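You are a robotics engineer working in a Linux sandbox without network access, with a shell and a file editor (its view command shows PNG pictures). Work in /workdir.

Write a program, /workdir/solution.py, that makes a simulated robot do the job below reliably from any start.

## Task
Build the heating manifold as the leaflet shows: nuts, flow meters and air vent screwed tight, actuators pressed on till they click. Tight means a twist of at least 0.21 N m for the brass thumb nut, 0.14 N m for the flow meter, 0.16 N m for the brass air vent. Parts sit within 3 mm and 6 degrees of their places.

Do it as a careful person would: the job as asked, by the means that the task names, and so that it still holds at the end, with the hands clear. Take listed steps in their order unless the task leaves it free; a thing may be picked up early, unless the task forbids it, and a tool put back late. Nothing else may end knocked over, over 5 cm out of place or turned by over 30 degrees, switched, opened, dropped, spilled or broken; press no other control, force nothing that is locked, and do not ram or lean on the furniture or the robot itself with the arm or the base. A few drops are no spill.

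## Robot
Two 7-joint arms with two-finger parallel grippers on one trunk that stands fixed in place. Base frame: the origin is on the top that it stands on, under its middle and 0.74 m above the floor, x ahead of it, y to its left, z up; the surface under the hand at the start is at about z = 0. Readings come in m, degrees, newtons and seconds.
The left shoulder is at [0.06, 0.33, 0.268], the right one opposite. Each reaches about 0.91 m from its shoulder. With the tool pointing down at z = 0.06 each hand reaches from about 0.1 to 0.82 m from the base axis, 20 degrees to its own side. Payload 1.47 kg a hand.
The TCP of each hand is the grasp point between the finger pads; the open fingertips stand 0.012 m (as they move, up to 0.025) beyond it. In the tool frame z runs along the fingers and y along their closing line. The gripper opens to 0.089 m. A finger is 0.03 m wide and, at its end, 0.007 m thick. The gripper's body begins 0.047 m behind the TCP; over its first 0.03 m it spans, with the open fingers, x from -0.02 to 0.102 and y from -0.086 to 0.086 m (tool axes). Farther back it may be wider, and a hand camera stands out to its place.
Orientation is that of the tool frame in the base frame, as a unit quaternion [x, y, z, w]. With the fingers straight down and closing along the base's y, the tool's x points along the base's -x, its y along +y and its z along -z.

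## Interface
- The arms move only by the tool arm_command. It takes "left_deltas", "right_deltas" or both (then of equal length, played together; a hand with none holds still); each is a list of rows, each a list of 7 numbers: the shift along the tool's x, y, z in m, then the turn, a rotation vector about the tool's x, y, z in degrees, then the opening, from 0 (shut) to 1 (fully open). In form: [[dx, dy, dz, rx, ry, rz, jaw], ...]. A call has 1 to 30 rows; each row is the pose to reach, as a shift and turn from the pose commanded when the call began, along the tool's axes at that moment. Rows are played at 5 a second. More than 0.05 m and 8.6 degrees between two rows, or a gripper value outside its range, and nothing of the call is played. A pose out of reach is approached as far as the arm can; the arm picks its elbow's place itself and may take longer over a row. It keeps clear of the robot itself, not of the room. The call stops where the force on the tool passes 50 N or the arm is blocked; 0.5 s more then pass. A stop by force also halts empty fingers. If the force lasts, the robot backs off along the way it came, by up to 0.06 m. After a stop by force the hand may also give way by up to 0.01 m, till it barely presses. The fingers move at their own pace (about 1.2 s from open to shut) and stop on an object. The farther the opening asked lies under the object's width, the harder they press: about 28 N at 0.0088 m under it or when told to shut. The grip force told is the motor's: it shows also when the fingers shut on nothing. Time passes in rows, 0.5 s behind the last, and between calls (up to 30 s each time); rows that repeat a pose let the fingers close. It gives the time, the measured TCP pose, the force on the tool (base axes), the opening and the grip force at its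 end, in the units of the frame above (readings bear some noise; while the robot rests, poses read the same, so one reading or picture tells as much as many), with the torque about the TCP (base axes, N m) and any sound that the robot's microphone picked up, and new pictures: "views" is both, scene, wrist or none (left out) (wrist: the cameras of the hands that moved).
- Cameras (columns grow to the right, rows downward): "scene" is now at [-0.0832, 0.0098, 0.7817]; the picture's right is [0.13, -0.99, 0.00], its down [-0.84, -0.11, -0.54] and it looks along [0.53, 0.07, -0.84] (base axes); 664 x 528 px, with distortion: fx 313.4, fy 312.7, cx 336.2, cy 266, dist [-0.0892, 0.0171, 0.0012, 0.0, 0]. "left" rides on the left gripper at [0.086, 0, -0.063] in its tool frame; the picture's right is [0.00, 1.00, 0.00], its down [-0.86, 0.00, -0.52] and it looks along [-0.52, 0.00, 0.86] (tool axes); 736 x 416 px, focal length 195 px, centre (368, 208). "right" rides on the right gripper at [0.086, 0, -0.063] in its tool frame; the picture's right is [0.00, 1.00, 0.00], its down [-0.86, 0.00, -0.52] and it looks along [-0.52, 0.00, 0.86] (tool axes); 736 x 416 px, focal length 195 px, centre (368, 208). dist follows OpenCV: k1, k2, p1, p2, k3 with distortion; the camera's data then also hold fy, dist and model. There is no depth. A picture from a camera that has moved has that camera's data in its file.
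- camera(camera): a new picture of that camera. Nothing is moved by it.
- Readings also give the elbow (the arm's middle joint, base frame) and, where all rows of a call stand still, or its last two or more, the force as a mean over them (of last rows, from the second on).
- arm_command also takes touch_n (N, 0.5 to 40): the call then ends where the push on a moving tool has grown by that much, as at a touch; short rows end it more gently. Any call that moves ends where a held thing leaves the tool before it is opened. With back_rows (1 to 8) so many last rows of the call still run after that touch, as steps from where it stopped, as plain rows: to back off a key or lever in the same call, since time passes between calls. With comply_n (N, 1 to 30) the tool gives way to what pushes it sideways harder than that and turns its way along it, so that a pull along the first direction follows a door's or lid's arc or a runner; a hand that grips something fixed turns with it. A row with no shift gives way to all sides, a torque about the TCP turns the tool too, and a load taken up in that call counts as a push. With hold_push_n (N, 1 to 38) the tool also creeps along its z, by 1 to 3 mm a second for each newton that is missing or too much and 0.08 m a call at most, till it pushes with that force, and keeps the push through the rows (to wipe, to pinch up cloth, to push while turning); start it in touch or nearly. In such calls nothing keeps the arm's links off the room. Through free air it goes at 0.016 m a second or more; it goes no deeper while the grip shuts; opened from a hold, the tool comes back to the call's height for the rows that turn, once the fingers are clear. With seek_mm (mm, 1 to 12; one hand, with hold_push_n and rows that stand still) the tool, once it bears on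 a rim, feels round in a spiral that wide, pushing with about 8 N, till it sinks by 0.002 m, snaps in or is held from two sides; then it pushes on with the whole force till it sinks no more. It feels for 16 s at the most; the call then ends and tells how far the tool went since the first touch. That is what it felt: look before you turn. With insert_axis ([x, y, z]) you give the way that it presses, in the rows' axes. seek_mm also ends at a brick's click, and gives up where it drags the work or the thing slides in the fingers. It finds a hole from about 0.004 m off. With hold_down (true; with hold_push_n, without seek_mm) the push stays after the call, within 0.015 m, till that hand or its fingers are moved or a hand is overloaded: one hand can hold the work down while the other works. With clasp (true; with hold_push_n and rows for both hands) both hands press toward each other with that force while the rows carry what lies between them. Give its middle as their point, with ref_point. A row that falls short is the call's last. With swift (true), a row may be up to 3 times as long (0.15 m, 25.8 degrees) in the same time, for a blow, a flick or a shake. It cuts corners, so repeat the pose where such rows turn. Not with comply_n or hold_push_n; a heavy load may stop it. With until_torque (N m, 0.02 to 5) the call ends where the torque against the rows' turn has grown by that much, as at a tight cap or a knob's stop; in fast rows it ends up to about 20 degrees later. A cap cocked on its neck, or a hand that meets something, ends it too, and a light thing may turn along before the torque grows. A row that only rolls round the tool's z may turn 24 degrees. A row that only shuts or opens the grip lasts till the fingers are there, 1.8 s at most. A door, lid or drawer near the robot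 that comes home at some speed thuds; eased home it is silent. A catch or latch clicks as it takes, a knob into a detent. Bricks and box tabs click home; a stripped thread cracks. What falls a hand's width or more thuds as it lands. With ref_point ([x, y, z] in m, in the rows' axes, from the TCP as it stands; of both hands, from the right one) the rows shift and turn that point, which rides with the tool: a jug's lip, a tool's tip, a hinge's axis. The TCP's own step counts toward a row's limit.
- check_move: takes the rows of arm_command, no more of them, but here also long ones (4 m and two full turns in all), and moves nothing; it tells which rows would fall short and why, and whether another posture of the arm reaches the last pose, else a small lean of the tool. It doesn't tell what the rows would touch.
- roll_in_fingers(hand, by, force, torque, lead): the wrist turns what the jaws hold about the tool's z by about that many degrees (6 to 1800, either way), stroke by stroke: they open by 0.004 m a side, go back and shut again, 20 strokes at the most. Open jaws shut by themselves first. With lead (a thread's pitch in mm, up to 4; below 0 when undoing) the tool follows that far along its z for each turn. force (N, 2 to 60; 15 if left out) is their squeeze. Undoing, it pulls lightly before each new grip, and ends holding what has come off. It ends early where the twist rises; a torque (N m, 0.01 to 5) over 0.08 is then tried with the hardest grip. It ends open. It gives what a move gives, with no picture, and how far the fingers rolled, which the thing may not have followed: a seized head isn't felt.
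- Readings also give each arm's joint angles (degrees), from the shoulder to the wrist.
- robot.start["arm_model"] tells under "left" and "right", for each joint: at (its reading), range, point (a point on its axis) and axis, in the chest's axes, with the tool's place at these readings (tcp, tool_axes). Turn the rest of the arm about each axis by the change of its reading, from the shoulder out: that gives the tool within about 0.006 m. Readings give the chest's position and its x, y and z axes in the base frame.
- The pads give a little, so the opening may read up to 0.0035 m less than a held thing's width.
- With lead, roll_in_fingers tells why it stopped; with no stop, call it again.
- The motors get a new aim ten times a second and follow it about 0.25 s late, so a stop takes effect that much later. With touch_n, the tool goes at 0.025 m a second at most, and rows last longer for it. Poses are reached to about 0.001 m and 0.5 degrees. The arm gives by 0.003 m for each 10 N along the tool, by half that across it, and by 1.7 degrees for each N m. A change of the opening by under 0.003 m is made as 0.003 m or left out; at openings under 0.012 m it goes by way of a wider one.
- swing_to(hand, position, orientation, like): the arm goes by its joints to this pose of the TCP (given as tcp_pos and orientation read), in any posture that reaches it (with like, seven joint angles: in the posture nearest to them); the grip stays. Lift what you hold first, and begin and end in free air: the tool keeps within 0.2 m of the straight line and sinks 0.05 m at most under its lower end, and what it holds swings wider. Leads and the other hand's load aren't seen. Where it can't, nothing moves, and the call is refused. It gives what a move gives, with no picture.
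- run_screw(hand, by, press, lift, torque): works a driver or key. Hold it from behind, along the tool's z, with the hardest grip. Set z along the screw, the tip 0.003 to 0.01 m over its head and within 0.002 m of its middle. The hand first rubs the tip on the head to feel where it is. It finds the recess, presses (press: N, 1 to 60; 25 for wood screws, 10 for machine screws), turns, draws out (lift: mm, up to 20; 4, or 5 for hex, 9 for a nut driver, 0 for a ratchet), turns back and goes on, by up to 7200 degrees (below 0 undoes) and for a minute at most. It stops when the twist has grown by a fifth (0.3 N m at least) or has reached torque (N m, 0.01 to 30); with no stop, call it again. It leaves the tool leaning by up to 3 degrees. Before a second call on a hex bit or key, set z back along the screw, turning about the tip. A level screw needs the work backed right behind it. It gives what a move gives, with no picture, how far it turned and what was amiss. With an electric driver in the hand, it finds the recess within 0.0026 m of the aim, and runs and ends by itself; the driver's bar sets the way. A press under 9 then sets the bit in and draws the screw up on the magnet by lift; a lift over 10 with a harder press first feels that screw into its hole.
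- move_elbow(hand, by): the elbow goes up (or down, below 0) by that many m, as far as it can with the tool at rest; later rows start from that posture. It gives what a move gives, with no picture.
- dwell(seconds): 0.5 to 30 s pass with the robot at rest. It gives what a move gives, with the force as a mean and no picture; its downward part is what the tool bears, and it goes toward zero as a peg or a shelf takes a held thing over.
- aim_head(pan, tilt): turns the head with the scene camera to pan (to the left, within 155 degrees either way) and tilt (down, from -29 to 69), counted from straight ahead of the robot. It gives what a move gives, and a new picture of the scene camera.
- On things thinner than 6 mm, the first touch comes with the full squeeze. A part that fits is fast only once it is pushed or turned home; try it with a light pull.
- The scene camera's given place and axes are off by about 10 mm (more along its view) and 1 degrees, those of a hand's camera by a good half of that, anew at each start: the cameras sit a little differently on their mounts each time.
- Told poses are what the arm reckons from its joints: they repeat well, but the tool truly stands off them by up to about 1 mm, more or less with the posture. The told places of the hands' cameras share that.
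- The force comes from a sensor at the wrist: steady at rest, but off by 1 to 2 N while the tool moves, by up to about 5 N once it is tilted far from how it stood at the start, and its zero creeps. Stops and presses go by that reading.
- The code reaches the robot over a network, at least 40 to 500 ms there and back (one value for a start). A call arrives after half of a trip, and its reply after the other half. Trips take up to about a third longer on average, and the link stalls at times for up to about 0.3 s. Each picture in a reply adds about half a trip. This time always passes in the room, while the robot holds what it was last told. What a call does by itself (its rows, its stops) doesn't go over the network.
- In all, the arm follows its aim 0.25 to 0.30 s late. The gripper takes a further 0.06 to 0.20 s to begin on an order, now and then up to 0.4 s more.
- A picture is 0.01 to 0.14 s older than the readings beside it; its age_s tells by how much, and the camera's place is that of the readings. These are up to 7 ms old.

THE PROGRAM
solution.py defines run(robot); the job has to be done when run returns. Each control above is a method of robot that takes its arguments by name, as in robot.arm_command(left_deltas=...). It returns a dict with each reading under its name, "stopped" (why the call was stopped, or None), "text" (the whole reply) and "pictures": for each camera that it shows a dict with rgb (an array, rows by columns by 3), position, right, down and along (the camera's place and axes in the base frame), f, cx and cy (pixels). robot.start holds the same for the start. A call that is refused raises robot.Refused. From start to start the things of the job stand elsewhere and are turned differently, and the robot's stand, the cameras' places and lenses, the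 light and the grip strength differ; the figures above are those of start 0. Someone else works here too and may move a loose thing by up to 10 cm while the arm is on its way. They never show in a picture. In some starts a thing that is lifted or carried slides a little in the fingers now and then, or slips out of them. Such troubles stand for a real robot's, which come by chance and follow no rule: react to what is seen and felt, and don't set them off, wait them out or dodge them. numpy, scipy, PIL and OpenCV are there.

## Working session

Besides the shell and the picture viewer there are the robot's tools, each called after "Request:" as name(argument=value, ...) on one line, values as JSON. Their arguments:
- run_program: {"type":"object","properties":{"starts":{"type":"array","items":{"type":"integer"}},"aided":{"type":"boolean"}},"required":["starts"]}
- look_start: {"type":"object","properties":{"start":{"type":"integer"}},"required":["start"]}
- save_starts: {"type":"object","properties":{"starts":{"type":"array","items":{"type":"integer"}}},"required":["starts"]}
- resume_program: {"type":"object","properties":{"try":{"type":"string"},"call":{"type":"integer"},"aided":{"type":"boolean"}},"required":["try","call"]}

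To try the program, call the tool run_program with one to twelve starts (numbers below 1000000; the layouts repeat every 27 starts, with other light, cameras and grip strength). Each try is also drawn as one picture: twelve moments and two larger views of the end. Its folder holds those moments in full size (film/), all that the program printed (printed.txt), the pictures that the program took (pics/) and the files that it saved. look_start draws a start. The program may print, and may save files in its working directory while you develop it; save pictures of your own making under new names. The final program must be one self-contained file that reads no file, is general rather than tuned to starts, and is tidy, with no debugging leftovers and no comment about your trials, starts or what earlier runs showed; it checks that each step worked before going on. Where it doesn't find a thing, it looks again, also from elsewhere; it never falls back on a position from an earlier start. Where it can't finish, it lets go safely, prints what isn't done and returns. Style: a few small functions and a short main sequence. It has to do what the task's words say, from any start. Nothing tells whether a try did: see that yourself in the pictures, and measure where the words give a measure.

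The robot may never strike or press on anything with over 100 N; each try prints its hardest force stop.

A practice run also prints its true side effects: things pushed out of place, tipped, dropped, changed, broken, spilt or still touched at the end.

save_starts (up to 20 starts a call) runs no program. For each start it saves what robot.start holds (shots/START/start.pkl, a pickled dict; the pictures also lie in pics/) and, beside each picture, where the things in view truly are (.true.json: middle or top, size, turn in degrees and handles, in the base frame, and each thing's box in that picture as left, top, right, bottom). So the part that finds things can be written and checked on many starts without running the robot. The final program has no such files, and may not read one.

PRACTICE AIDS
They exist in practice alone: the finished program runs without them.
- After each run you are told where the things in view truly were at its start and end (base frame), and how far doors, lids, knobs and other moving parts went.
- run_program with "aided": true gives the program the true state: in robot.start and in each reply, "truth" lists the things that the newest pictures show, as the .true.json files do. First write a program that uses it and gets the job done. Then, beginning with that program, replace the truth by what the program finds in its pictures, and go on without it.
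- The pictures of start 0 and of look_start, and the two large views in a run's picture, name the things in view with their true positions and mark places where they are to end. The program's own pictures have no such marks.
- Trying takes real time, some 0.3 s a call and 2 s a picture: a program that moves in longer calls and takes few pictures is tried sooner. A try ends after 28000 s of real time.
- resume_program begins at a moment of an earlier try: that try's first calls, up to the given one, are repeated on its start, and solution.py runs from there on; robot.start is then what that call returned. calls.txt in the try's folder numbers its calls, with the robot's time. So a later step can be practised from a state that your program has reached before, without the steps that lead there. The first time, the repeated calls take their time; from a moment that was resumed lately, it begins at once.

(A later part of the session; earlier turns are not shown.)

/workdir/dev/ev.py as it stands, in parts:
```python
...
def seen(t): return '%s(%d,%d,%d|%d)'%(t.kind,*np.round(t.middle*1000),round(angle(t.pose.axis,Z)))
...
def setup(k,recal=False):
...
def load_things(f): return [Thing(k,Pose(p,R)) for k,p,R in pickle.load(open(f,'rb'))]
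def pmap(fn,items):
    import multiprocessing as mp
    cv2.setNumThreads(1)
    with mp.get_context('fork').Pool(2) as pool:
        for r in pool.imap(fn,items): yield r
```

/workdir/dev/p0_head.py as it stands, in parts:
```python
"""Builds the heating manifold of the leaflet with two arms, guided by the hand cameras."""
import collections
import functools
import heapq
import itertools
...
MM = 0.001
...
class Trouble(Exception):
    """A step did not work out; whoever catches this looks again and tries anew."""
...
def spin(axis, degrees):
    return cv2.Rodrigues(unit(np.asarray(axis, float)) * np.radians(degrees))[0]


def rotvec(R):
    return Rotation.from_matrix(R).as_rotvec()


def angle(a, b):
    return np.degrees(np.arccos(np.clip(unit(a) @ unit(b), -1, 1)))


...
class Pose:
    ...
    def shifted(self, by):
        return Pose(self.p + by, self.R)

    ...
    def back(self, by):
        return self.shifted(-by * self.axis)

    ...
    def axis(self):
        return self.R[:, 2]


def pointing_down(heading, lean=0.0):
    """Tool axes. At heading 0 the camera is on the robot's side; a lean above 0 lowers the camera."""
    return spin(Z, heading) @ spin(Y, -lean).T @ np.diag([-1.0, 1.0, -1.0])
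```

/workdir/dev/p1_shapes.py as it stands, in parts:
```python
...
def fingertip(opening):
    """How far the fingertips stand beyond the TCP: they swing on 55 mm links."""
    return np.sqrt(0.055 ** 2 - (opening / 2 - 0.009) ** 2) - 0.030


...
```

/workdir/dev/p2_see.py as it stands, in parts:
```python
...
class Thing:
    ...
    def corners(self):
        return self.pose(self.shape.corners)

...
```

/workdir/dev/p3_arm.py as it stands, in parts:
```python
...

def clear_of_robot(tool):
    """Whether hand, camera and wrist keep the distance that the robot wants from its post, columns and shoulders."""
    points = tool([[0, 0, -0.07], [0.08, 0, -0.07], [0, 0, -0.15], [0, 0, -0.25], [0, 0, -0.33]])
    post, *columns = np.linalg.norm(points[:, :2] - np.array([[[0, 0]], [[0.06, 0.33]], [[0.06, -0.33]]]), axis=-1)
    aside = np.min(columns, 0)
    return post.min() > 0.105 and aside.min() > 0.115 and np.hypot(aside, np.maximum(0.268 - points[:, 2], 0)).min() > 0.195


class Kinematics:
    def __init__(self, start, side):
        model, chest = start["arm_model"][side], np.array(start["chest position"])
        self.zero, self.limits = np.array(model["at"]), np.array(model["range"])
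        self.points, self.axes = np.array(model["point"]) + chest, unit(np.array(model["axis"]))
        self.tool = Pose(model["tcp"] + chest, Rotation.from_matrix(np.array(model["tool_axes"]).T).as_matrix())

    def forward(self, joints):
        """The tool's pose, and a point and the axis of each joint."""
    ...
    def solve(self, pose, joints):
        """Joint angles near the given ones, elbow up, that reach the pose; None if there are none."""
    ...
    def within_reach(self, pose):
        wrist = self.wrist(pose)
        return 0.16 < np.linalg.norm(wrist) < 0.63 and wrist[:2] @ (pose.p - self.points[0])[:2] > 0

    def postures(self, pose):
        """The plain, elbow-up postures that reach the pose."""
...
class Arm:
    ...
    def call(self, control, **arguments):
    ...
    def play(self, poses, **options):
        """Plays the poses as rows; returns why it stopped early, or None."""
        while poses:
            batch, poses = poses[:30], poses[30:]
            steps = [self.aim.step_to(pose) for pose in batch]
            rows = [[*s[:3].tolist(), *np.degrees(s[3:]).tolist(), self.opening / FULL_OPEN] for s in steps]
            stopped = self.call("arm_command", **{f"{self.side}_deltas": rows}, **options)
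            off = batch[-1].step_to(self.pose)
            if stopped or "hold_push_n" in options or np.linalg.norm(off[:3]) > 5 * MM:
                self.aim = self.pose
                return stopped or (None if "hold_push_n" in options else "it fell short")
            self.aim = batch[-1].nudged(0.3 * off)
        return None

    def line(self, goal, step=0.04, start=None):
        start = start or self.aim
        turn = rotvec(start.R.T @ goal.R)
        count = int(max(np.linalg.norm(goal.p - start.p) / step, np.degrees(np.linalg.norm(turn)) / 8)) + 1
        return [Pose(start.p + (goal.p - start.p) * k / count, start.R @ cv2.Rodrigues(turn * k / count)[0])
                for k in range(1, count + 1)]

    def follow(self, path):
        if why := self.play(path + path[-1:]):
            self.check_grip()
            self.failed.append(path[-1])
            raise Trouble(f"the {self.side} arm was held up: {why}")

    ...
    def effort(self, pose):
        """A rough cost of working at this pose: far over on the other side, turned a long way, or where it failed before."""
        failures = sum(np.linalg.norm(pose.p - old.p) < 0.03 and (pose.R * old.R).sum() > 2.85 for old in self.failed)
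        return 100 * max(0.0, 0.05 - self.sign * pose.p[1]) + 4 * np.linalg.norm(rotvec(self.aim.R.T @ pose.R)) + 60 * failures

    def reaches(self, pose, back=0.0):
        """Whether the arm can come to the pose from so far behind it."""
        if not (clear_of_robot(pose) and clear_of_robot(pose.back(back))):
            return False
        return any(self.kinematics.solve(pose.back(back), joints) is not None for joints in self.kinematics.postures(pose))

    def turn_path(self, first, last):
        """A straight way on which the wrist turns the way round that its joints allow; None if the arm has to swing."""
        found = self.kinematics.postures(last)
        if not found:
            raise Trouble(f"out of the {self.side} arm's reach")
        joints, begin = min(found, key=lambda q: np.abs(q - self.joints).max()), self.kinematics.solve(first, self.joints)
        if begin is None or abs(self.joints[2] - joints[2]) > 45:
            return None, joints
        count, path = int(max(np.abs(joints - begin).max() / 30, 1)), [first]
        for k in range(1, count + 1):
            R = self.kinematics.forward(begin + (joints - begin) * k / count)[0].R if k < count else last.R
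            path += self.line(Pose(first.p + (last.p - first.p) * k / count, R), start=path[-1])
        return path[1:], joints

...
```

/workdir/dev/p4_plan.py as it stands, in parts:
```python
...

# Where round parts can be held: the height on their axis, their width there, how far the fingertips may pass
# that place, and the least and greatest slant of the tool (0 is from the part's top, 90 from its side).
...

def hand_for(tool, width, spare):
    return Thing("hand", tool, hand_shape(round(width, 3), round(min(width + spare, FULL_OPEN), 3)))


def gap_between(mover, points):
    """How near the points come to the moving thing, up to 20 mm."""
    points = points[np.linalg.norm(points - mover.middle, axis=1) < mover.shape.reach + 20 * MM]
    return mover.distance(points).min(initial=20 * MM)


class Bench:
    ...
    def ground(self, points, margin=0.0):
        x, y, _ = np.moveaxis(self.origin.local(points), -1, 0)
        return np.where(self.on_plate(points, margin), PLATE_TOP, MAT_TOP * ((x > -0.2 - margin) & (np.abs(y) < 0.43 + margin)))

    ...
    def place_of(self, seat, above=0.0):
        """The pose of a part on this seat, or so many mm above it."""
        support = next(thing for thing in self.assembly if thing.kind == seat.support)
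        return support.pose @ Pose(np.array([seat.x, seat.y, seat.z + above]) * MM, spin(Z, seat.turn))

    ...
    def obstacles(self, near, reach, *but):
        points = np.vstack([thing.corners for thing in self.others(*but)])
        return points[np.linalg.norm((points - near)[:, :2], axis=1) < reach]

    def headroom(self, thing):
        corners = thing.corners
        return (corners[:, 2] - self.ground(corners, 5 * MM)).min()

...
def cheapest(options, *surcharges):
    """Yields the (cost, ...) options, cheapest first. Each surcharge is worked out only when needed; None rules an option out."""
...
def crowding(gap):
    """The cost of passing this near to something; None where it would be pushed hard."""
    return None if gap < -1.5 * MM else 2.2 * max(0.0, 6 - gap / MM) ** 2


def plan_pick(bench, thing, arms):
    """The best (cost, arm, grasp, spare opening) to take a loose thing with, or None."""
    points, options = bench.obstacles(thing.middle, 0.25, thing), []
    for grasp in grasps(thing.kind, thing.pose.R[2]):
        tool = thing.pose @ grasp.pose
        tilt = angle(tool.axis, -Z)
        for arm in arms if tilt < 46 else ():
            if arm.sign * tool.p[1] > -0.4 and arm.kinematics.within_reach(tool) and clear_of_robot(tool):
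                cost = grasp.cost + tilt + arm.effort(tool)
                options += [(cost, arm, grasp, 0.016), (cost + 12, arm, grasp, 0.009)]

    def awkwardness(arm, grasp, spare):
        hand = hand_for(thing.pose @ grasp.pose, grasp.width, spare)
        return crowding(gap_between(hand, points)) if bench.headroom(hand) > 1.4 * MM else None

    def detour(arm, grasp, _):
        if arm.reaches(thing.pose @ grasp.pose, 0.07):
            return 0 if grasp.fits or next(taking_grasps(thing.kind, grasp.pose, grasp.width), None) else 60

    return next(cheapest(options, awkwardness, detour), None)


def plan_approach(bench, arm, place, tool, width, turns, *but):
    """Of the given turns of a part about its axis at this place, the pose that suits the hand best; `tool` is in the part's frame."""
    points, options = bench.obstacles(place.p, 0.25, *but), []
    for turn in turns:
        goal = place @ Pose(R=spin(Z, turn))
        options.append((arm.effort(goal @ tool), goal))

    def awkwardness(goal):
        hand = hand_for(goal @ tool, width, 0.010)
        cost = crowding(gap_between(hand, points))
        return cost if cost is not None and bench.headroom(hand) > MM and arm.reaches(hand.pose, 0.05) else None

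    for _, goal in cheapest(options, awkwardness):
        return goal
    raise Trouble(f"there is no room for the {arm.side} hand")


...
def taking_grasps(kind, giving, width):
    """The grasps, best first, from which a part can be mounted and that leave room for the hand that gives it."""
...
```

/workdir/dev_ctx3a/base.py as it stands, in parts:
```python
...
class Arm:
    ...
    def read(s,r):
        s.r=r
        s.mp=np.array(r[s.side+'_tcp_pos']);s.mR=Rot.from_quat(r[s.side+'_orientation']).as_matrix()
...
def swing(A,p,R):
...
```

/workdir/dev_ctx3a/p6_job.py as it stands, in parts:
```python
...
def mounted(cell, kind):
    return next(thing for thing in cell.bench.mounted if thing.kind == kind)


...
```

```bash
cd /workdir; cp -r dev dev_ctx4a; python3 - <<'E'
p='dev/p3_arm.py';s=open(p).read()
a=s.index('def clear_of_robot');b=s.index('class Kinematics')
s=s[:a]+'''# Points of the hand and wrist, each with the distance that the robot keeps it from its post, its columns and its shoulders.
KEEP_OFF = np.array([[0, 45, -23, 80, 109, 0], [0, -45, -23, 80, 109, 0], [89, 0, -70, 56, 85, 0],
                     [0, 0, -130, 94, 121, 190], [0, 0, -180, 94, 121, 196], [0, 0, -250, 75, 100, 175]]) * MM


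def clear_of_robot(tool):
    x, y, z = tool(KEEP_OFF[:, :3]).T
    aside = np.hypot(x - 0.06, np.abs(y) - 0.33)
    return (np.c_[np.hypot(x, y), aside, np.hypot(aside, np.maximum(0.268 - z, 0))] > KEEP_OFF[:, 3:]).all()


'''+s[b:]
a=s.index('    def turn_path');
s=s[:a]+'''    def turn_path(self, first, last, joints):
        """A straight way on which the wrist turns the way round that its joints allow; None if the arm has to swing."""
        begin = self.kinematics.solve(first, self.joints)
        if begin is None or abs(self.joints[2] - joints[2]) > 45:
            return None
        count, path = int(max(np.abs(joints - begin).max() / 30, 1)), [first]
        for k in range(1, count + 1):
            R = self.kinematics.forward(begin + (joints - begin) * k / count)[0].R if k < count else last.R
            path += self.line(Pose(first.p + (last.p - first.p) * k / count, R), start=path[-1])
        return path[1:]

    def route(self, goal):
        """The corners of the way to the goal; a long way or a wide turn is made where the arm is neither cramped nor stretched."""
        if np.linalg.norm(self.aim.p - goal.p) < 0.15 and np.linalg.norm(rotvec(self.aim.R.T @ goal.R)) < 0.6:
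            return [self.aim, self.aim, goal, goal]
        roomy = lambda pose: Pose([max(pose.p[0], 0.3), self.sign * max(self.sign * pose.p[1], -0.15), pose.p[2]], pose.R)
        return [self.aim, roomy(self.aim), roomy(goal), goal]

    def travel(self, goal, height=0.0):
        """Rises to the height, crosses over, and comes down."""
        up, first, last, over = (pose.shifted(Z * max(0, height - pose.p[2])) for pose in self.route(goal))
        found = self.kinematics.postures(goal)
        if not found:
            raise Trouble(f"out of the {self.side} arm's reach")
        joints = min(found, key=lambda q: np.abs(q - self.joints).max())
        last, joints = next((pose, q) for pose in (last, over, goal) if (q := self.kinematics.solve(pose, joints)) is not None)
        legs = lambda *stops: [pose for a, b in zip(stops, stops[1:]) if np.linalg.norm(a.p - b.p) > MM for pose in self.line(b, start=a)]
        path = self.turn_path(first, last, joints)
        if path:
            self.follow(legs(self.aim, up, first) + path + legs(last, over, goal))
            if np.linalg.norm(rotvec(self.pose.R.T @ goal.R)) < 0.05:
                return
        else:
            self.play(legs(self.aim, up, first))
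        why = self.call("swing_to", hand=self.side, position=last.p.tolist(), like=joints.tolist(),
                        orientation=Rotation.from_matrix(last.R).as_quat().tolist())
        self.aim = self.pose if why else last
        self.follow(self.line(last) + legs(last, over, goal))
'''
s=s.replace('''            if stopped or "hold_push_n" in options or np.linalg.norm(off[:3]) > 5 * MM:''','''            if stopped or "hold_push_n" in options or np.linalg.norm(off[:3]) > 5 * MM or np.linalg.norm(off[3:]) > 0.06:''')
s=s.replace('''        if path:
            self.follow(legs(self.aim, up, first) + path + legs(last, over, goal))
            if np.linalg.norm(rotvec(self.pose.R.T @ goal.R)) < 0.05:
                return
        else:
            self.play(legs(self.aim, up, first))
''','''        if path:
            return self.follow(legs(self.aim, up, first) + path + legs(last, over, goal))
        self.play(legs(self.aim, up, first))
''')
open(p,'w').write(s)

p='dev/p4_plan.py';s=open(p).read()
a=s.index('# Where round parts can be held');b=s.index('def hand_for')
s=s[:a]+'''# Where round parts can be held: the height on their axis, their width there, how far the fingertips should pass that
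# place and how far at least, and the least and greatest slant of the tool (0 is from the part's top, 90 from its side).
# A part is mounted from the first of its holds.
HOLDS = {
    "nut": [(9.7, 28, 5, -0.5, 0, 180)],
    "collar": [(6.5, 30.6, 4.5, -2.5, 0, 180)],
    "meter": [(21, 19, 4, 2, 0, 25), (0, 25, 9, 4, 60, 120), (7, 25, 9, 2, 25, 180), (32, 19, 7, 3, 50, 110)],
    "vent": [(39, 30, 8, 4, 0, 25), (12, 30, 12, 5, 60, 120), (28, 30, 12, 3, 25, 180), (44, 30, 12, 3, 50, 130)],
    "actuator": [(38, 42, 9, 4, 0, 25), (10, 42, 14, 5, 60, 120), (22, 42, 14, 3, 25, 180), (38, 42, 14, 3, 50, 130)],
    "red thermometer": [(26, 36, 6, -1, 0, 180), (6, 7, 7, 5, 150, 180)],
}
HOLDS["blue thermometer"] = HOLDS["red thermometer"]
DOWN = pointing_down(0)


class Grasp:
    """The tool's pose in a part's frame. `fits` says that the part can be mounted from it, `cost` how awkward it is."""

    def __init__(self, point, R, width, bite, least, fits, cost):
        self.pose = Pose(np.array(point) * MM - R[:, 2] * (fingertip(width * MM) - bite * MM), R)
        self.width, self.leeway, self.fits, self.cost = width * MM, (bite - least) * MM, fits, cost
        self.sideways = R[2, 2] > -0.6

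    def shallower(self, by):
        other = copy.copy(self)
        other.pose, other.leeway, other.cost = self.pose.back(by), self.leeway - by, self.cost + 4 * by / MM
        other.fits = self.fits and other.leeway > 2 * MM
        return other


def grasps(kind, up, fitting=False):
    """The ways to hold a part, or only those that it can be mounted from; `up` is given in the part's frame."""
    found = round_grasps(kind, up, fitting) if kind in ROUND else beam_grasps(kind)
    return [grasp for grasp in found if grasp.fits or not fitting]


def round_grasps(kind, up, fitting):
    lean, facing = round(angle(up, Z)), np.degrees(np.arctan2(up[1], up[0]))
    slants = {0, 12, 24} if fitting else {0, 180} | {lean + more for more in (-42, -33, -24, -12, 0, 12, 24, 33, 42)}
    flat = SHAPES[kind].corners[:, 2].max() < 35 * MM
    steepest = 54 if "thermometer" in kind else 25 if fitting or lean < 8 or not flat else -1
    for rank, (height, width, bite, least, low, high) in enumerate(HOLDS[kind]):
        for slant, roll, flip in itertools.product(slants, range(0, 360, 15), (0, 180)):
            R = spin(Z, facing + roll) @ spin(Y, slant) @ DOWN @ spin(Z, flip)
            if low <= slant <= high and not (flip and slant in (0, 180)) and (R[:, 2] @ up < -0.69 or fitting):
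                for aside in (0, -9, 9) if flat else (0,):
                    fits = slant <= steepest and not rank and not aside
                    cost = 1.3 * slant if fits else 25 * rank + flip / 9 + abs(aside) + 0.3 * abs(slant - 90 * (not flat))
                    yield Grasp(Z * height + R[:, 0] * aside, R, width, bite, least, fits, cost)


def beam_grasps(kind):
    if kind == "strap":
        holds = [(x, 5, roll, 0, 20, 5.5, -1) for x in range(-54, 55, 18) for roll in (0, 180)]
        holds += [(x, 5, roll, 0, 10, 7, 3) for x in (-30, 30) for roll in (-90, 90)]
    else:
        holds = [(x, 0, 0, 0, 32, 10, -4) for x in range(-45, 46, 15)]
        holds += [(0, 25, 0, turn, 16 if kind == "red bar" else 25, 4.5, 1.5) for turn in (0, 90)]
        holds += [(x, -3.5, roll, 0, 69, 10, 5) for x in (0, -25, 25) for roll in (-90, 90)]
    for (x, z, roll, turn, width, bite, least), slant, flip in itertools.product(holds, (0, -15, 15, -28, 28, -40, 40), (0, 180)):
        R = spin(X, roll) @ spin(Z, turn) @ spin(Y, slant) @ DOWN @ spin(Z, flip)
        yield Grasp([x, 0, z], R, width, bite, least, roll == 0 and abs(slant) < 30, 0.7 * abs(x) + abs(slant) + 60 * (z > 20))


'''+s[b:]
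s=s.replace('''        return (corners[:, 2] - self.ground(corners, 5 * MM)).min()''','''        return (corners[:, 2] - self.ground(corners, 3 * MM)).min()''')
a=s.index('def plan_pick');b=s.index('def plan_approach')
s=s[:a]+'''def plan_pick(bench, thing, arms):
    """The best (cost, arm, grasp, spare opening) to take a loose thing with, or None."""
    points, options = bench.obstacles(thing.middle, 0.25, thing), []
    for full, spare in itertools.product(grasps(thing.kind, thing.pose.R[2]), (0.016, 0.009)):
        tool = thing.pose @ full.pose
        tilt, half = angle(tool.axis, -Z), full.width / 2
        if tilt < 46:
            tips = tool([[x * MM, y, fingertip(full.width)] for x in range(-15, 16, 5) for y in np.outer((-1, 1), (half, half + spare / 2 + 7 * MM)).flat])
            grasp = full.shallower(max(0.0, (bench.ground(tips, 3 * MM) + 1.8 * MM - tips[:, 2]).max() / -tool.axis[2]))
            tool = thing.pose @ grasp.pose
            for arm in arms if grasp.leeway >= 0 and clear_of_robot(tool) else ():
                if arm.kinematics.within_reach(tool):
                    options.append((grasp.cost + tilt + arm.effort(tool) + 70 * (not grasp.fits) + 12 * (spare < 0.01), arm, grasp, spare))

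    def awkwardness(arm, grasp, spare):
        hand = hand_for(thing.pose @ grasp.pose, grasp.width, spare)
        return crowding(gap_between(hand, points)) if bench.headroom(hand) > MM else None

    def detour(arm, grasp, _):
        if arm.reaches(thing.pose @ grasp.pose, 0.07):
            return 60 * (grasp.sideways and not grasp.fits and not next(taking_grasps(thing.kind, grasp.pose, grasp.width), None))

    return next(cheapest(options, awkwardness, detour), None)


'''+s[b:]
open(p,'w').write(s)
p='dev/p0_head.py';s=open(p).read()
s=s.replace("import collections\n","import collections\nimport copy\n")
open(p,'w').write(s)
E
cat > tmp/plan2.py <<'E'
exec(open('/workdir/dev/ev.py').read())
class Stub:
    Refused=KeyError
    def __init__(s,start): s.start=start
    def dwell(s,**k): return dict(s.start,stopped=None)
def one(k):
    d=setup(k);b=d['bench'];b.loose=load_things('tmp/found_%d.pkl'%k);arms=[Arm(Stub(d['start']),s) for s in('left','right')];out=[]
    t0=time.process_time();worst=0
    for step in LEAFLET:
        todo=list(step)
        while todo:
            t1=time.process_time()
            plans=[(plan_pick(b,t,arms),t) for t in b.loose if t.kind in [s.kind for s in todo]];worst=max(worst,time.process_time()-t1)
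            good=[p for p in plans if p[0]]
            if not good: plan,t=plans[0];out.append('  NOPLAN '+seen(t))
            else:
                plan,t=min(good,key=lambda p:p[0][0]);c,arm,g,spare=plan;tool=t.pose@g.pose
                lying=angle(t.pose.axis,Z)>60
                if c>(150 if lying else 60): out.append('  %s cost %.0f %s tilt %.0f slant %.0f fits %d side %d leeway %.1f gap %.1f'%(seen(t),c,arm.side,angle(tool.axis,-Z),angle(g.pose.axis,-Z),g.fits,g.sideways,g.leeway/MM,gap_between(hand_for(tool,g.width,spare),b.obstacles(t.middle,.25,t))/MM))
            seat=next(s for s in todo if s.kind==t.kind);todo.remove(seat);b.loose.remove(t);b.mounted[seat]=Thing(t.kind,b.place_of(seat))
    return '\n'.join(['L%d %.0fs worst %.0f'%(k,time.process_time()-t0,worst)]+out)
for r in pmap(one,[int(a) for a in sys.argv[1:]] or range(27)): print(r,flush=True)
E
export OMP_NUM_THREADS=1 OPENBLAS_NUM_THREADS=1; time python3 tmp/plan2.py
```

```text
L0 9s worst 1
  strap(199,257,11|4) cost 72 left tilt 11 slant 15 fits 1 side 0 leeway 2.6 gap 20.0
  nut(195,90,7|14) cost 84 left tilt 0 slant 14 fits 0 side 0 leeway 5.5 gap 20.0
  collar(415,-375,15|14) cost 81 right tilt 0 slant 14 fits 0 side 0 leeway 6.9 gap 20.0
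  collar(192,-280,10|18) cost 122 right tilt 25 slant 42 fits 0 side 0 leeway 6.2 gap 19.1
  vent(247,-395,17|70) cost 177 right tilt 33 slant 103 fits 0 side 1 leeway 5.8 gap 12.7
  blue thermometer(310,-393,11|58) cost 69 right tilt 42 slant 16 fits 1 side 0 leeway 7.0 gap 20.0
L1 9s worst 1
  meter(520,-357,20|97) cost 276 right tilt 19 slant 109 fits 0 side 1 leeway 0.9 gap -0.3
  collar(314,-444,11|17) cost 90 right tilt 0 slant 17 fits 0 side 0 leeway 7.0 gap 20.0
  actuator(189,-249,23|72) cost 191 right tilt 24 slant 48 fits 0 side 0 leeway 11.0 gap 20.0
L2 8s worst 1
  collar(192,-309,6|0) cost 152 right tilt 24 slant 24 fits 0 side 0 leeway 4.6 gap 20.0
L3 19s worst 5
  nut(230,351,16|0) cost 74 left tilt 24 slant 24 fits 1 side 0 leeway 2.4 gap 4.8
  nut(226,-301,15|12) cost 112 right tilt 12 slant 0 fits 0 side 0 leeway 0.5 gap 20.0
  collar(169,-339,16|7) cost 152 right tilt 35 slant 31 fits 0 side 0 leeway 0.6 gap 9.3
  actuator(412,-138,30|90) cost 220 right tilt 12 slant 78 fits 0 side 1 leeway 11.0 gap 2.4
  actuator(409,-278,29|90) cost 276 right tilt 15 slant 90 fits 0 side 1 leeway 7.6 gap 0.8
L4 10s worst 1
  meter(455,-310,19|99) cost 198 right tilt 15 slant 99 fits 0 side 1 leeway 2.3 gap 0.5
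  collar(160,-285,16|0) cost 162 right tilt 33 slant 33 fits 0 side 0 leeway 4.3 gap 12.7
L5 18s worst 5
  nut(201,101,10|45) cost 99 left tilt 0 slant 45 fits 0 side 0 leeway 1.7 gap 20.0
  meter(217,-364,19|97) cost 172 left tilt 15 slant 97 fits 0 side 1 leeway 1.4 gap 19.4
  meter(349,-281,20|97) cost 223 right tilt 15 slant 97 fits 0 side 1 leeway 1.5 gap -0.6
  collar(200,-286,12|24) cost 138 right tilt 29 slant 48 fits 0 side 0 leeway 3.9 gap 20.0
  blue thermometer(351,-394,11|53) cost 63 right tilt 42 slant 11 fits 1 side 0 leeway 7.0 gap 20.0
L6 10s worst 3
  red thermometer(453,-376,26|89) cost 194 right tilt 30 slant 89 fits 0 side 1 leeway 1.5 gap 4.5
L7 7s worst 1
  nut(222,331,16|0) cost 67 right tilt 12 slant 12 fits 1 side 0 leeway 5.4 gap 20.0
  collar(462,-393,11|20) cost 91 right tilt 0 slant 20 fits 0 side 0 leeway 7.0 gap 20.0
  collar(208,-397,6|0) cost 137 right tilt 33 slant 33 fits 0 side 0 leeway 4.0 gap 20.0
L8 7s worst 1
  nut(195,267,8|15) cost 117 left tilt 24 slant 39 fits 0 side 0 leeway 5.5 gap 20.0
  collar(214,-260,15|0) cost 72 left tilt 12 slant 12 fits 1 side 0 leeway 3.8 gap 20.0
L9 17s worst 4
  nut(463,-152,14|10) cost 101 right tilt 10 slant 0 fits 0 side 0 leeway 1.7 gap 7.1
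  meter(348,-266,18|98) cost 210 right tilt 0 slant 98 fits 0 side 1 leeway 4.0 gap 17.5
  collar(203,-228,12|34) cost 137 right tilt 22 slant 46 fits 0 side 0 leeway 2.2 gap 20.0
L10 8s worst 1
  nut(197,298,8|14) cost 152 right tilt 25 slant 38 fits 0 side 0 leeway 5.4 gap 14.9
  collar(216,-276,15|0) cost 73 left tilt 12 slant 12 fits 1 side 0 leeway 4.0 gap 18.2
  collar(201,53,11|27) cost 94 left tilt 0 slant 27 fits 0 side 0 leeway 3.1 gap 20.0
L11 8s worst 1
  strap(145,187,10|4) cost 70 right tilt 4 slant 0 fits 1 side 0 leeway 6.2 gap 20.0
  actuator(509,-235,29|90) cost 210 right tilt 15 slant 90 fits 0 side 1 leeway 4.5 gap 0.8
L12 13s worst 2
  nut(548,-335,14|10) cost 85 right tilt 0 slant 10 fits 0 side 0 leeway 5.5 gap 11.2
  meter(195,-294,14|109) cost 184 left tilt 12 slant 121 fits 0 side 1 leeway 5.3 gap 17.7
  meter(493,-399,17|98) cost 231 right tilt 0 slant 98 fits 0 side 1 leeway 3.3 gap 3.9
  collar(332,-433,13|37) cost 99 right tilt 0 slant 37 fits 0 side 0 leeway 4.2 gap 20.0
  collar(200,-358,10|23) cost 186 left tilt 29 slant 47 fits 0 side 0 leeway 1.8 gap 8.3
  vent(90,-196,13|87) cost 246 right tilt 24 slant 63 fits 0 side 1 leeway 2.0 gap 20.0
L13 7s worst 1
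  nut(257,150,15|8) cost 79 left tilt 0 slant 8 fits 0 side 0 leeway 5.5 gap 20.0
  meter(319,-243,20|97) cost 160 left tilt 15 slant 97 fits 0 side 1 leeway 1.7 gap 7.7
  NOPLAN meter(197,-283,12|85)
L14 16s worst 5
  nut(207,242,15|5) cost 79 right tilt 12 slant 17 fits 1 side 0 leeway 3.4 gap 19.5
  meter(368,-212,20|97) cost 164 right tilt 15 slant 97 fits 0 side 1 leeway 3.0 gap 5.3
  red thermometer(160,-346,21|27) cost 70 right tilt 41 slant 15 fits 1 side 0 leeway 7.0 gap 20.0
L15 15s worst 2
  nut(218,293,16|0) cost 64 right tilt 12 slant 12 fits 1 side 0 leeway 5.2 gap 20.0
  meter(158,-259,11|97) cost 221 right tilt 33 slant 64 fits 0 side 1 leeway 1.2 gap 9.0
  actuator(537,-201,30|90) cost 183 right tilt 19 slant 102 fits 0 side 1 leeway 3.9 gap 3.9
L16 17s worst 4
  strap(235,67,17|0) cost 68 left tilt 0 slant 0 fits 1 side 0 leeway 6.5 gap 4.0
  nut(230,-259,15|7) cost 76 left tilt 12 slant 19 fits 1 side 0 leeway 4.5 gap 6.4
  meter(477,-281,20|97) cost 212 right tilt 0 slant 97 fits 0 side 1 leeway 4.0 gap 9.6
  collar(300,-337,12|28) cost 99 right tilt 0 slant 28 fits 0 side 0 leeway 3.5 gap 20.0
  red thermometer(395,-344,11|55) cost 66 right tilt 42 slant 13 fits 1 side 0 leeway 7.0 gap 20.0
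L17 11s worst 1
  blue bar(408,246,49|1) cost 61 left tilt 1 slant 0 fits 1 side 0 leeway 3.0 gap 5.6
  nut(319,-187,15|8) cost 87 right tilt 2 slant 8 fits 0 side 0 leeway 5.5 gap 5.7
  meter(218,-337,17|95) cost 154 right tilt 28 slant 71 fits 0 side 1 leeway 1.7 gap 20.0
  collar(423,-436,12|24) cost 95 right tilt 0 slant 24 fits 0 side 0 leeway 4.2 gap 15.0
L18 7s worst 1
  NOPLAN strap(168,368,16|10)
  nut(149,-123,10|38) cost 106 right tilt 9 slant 38 fits 0 side 0 leeway 4.2 gap 20.0
  meter(203,-307,20|97) cost 204 right tilt 19 slant 109 fits 0 side 1 leeway 2.7 gap 0.9
  NOPLAN meter(151,-220,16|84)
  collar(257,-338,13|21) cost 99 right tilt 16 slant 9 fits 0 side 0 leeway 5.2 gap 20.0
  collar(425,-336,13|27) cost 115 right tilt 0 slant 27 fits 0 side 0 leeway 4.1 gap 4.3
L19 7s worst 1
  strap(202,-215,10|3) cost 141 left tilt 3 slant 0 fits 0 side 0 leeway 0.5 gap 20.0
  meter(198,-356,14|108) cost 156 right tilt 18 slant 120 fits 0 side 1 leeway 0.2 gap 20.0
  collar(454,-440,12|15) cost 94 right tilt 8 slant 15 fits 0 side 0 leeway 5.0 gap 17.2
L20 20s worst 5
  strap(153,193,12|4) cost 67 right tilt 4 slant 0 fits 1 side 0 leeway 6.5 gap 20.0
  nut(226,-169,14|11) cost 88 right tilt 11 slant 0 fits 0 side 0 leeway 3.8 gap 15.7
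  meter(178,-219,20|97) cost 171 left tilt 24 slant 73 fits 0 side 1 leeway 3.0 gap 12.0
  collar(384,-334,12|36) cost 100 right tilt 0 slant 36 fits 0 side 0 leeway 3.9 gap 20.0
  actuator(303,-95,29|90) cost 163 right tilt 15 slant 90 fits 0 side 1 leeway 5.5 gap 3.3
  actuator(190,-294,29|90) cost 222 right tilt 19 slant 78 fits 0 side 1 leeway 3.6 gap 20.0
L21 11s worst 2
  strap(219,81,11|9) cost 63 left tilt 9 slant 0 fits 1 side 0 leeway 2.7 gap 20.0
  nut(341,379,16|8) cost 80 left tilt 8 slant 0 fits 0 side 0 leeway 5.5 gap 8.0
  nut(194,-300,7|13) cost 146 right tilt 24 slant 37 fits 0 side 0 leeway 5.5 gap 7.9
  meter(530,-261,17|98) cost 167 right tilt 15 slant 98 fits 0 side 1 leeway 0.8 gap 5.4
  meter(503,-343,19|97) cost 369 right tilt 15 slant 97 fits 0 side 1 leeway 0.2 gap -1.2
  collar(499,-447,9|12) cost 90 right tilt 0 slant 12 fits 0 side 0 leeway 7.0 gap 20.0
  vent(434,-349,24|90) cost 181 right tilt 15 slant 90 fits 0 side 1 leeway 2.7 gap 10.0
  NOPLAN actuator(146,-248,20|90)
L22 11s worst 3
  meter(442,-254,19|97) cost 298 right tilt 15 slant 97 fits 0 side 1 leeway 0.2 gap 1.6
  NOPLAN meter(202,-374,14|88)
  collar(335,-396,10|17) cost 91 right tilt 0 slant 17 fits 0 side 0 leeway 7.0 gap 17.4
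L23 8s worst 1
  NOPLAN strap(195,-330,10|6)
  vent(496,-145,23|87) cost 157 right tilt 12 slant 99 fits 0 side 1 leeway 3.6 gap 2.2
L24 6s worst 1
  nut(151,-149,9|49) cost 158 left tilt 0 slant 49 fits 0 side 0 leeway 0.4 gap 3.0
  collar(165,-299,15|0) cost 164 right tilt 33 slant 33 fits 0 side 0 leeway 4.0 gap 20.0
L25 18s worst 3
  nut(186,294,16|0) cost 69 left tilt 24 slant 24 fits 1 side 0 leeway 2.5 gap 11.4
  meter(287,-189,20|97) cost 210 right tilt 0 slant 97 fits 0 side 1 leeway 4.0 gap 12.1
  NOPLAN meter(189,-413,19|93)
  collar(192,-258,15|0) cost 73 left tilt 12 slant 12 fits 1 side 0 leeway 4.1 gap 11.2
  actuator(188,-321,29|90) cost 233 left tilt 19 slant 78 fits 0 side 1 leeway 3.5 gap 18.2
L26 6s worst 1
  nut(152,143,10|46) cost 109 left tilt 11 slant 46 fits 0 side 0 leeway 4.4 gap 20.0
  collar(202,-241,15|0) cost 69 left tilt 12 slant 12 fits 1 side 0 leeway 4.0 gap 20.0
  collar(166,-441,11|23) cost 109 right tilt 23 slant 0 fits 0 side 0 leeway 4.4 gap 20.0
  collar(149,-246,11|23) cost 141 right tilt 29 slant 47 fits 0 side 0 leeway 2.9 gap 11.5
  actuator(380,-396,30|90) cost 153 right tilt 15 slant 90 fits 0 side 1 leeway 5.8 gap 3.5
  red thermometer(164,-362,24|0) cost 86 right tilt 33 slant 33 fits 1 side 0 leeway 7.0 gap 20.0
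real	2m39.045s
user	5m5.181s
sys	0m1.401s
```

```bash
cd /workdir; ls; wc -l dev/p*.py
```

```text
dev
dev_ctx3a
dev_ctx4a
pics
runs
shots
solution.py
start0
tmp
   84 dev/p0_head.py
  281 dev/p1_shapes.py
  394 dev/p2_see.py
  201 dev/p3_arm.py
  252 dev/p4_plan.py
  227 dev/p5_work.py
  165 dev/p6_job.py
 1604 total
```

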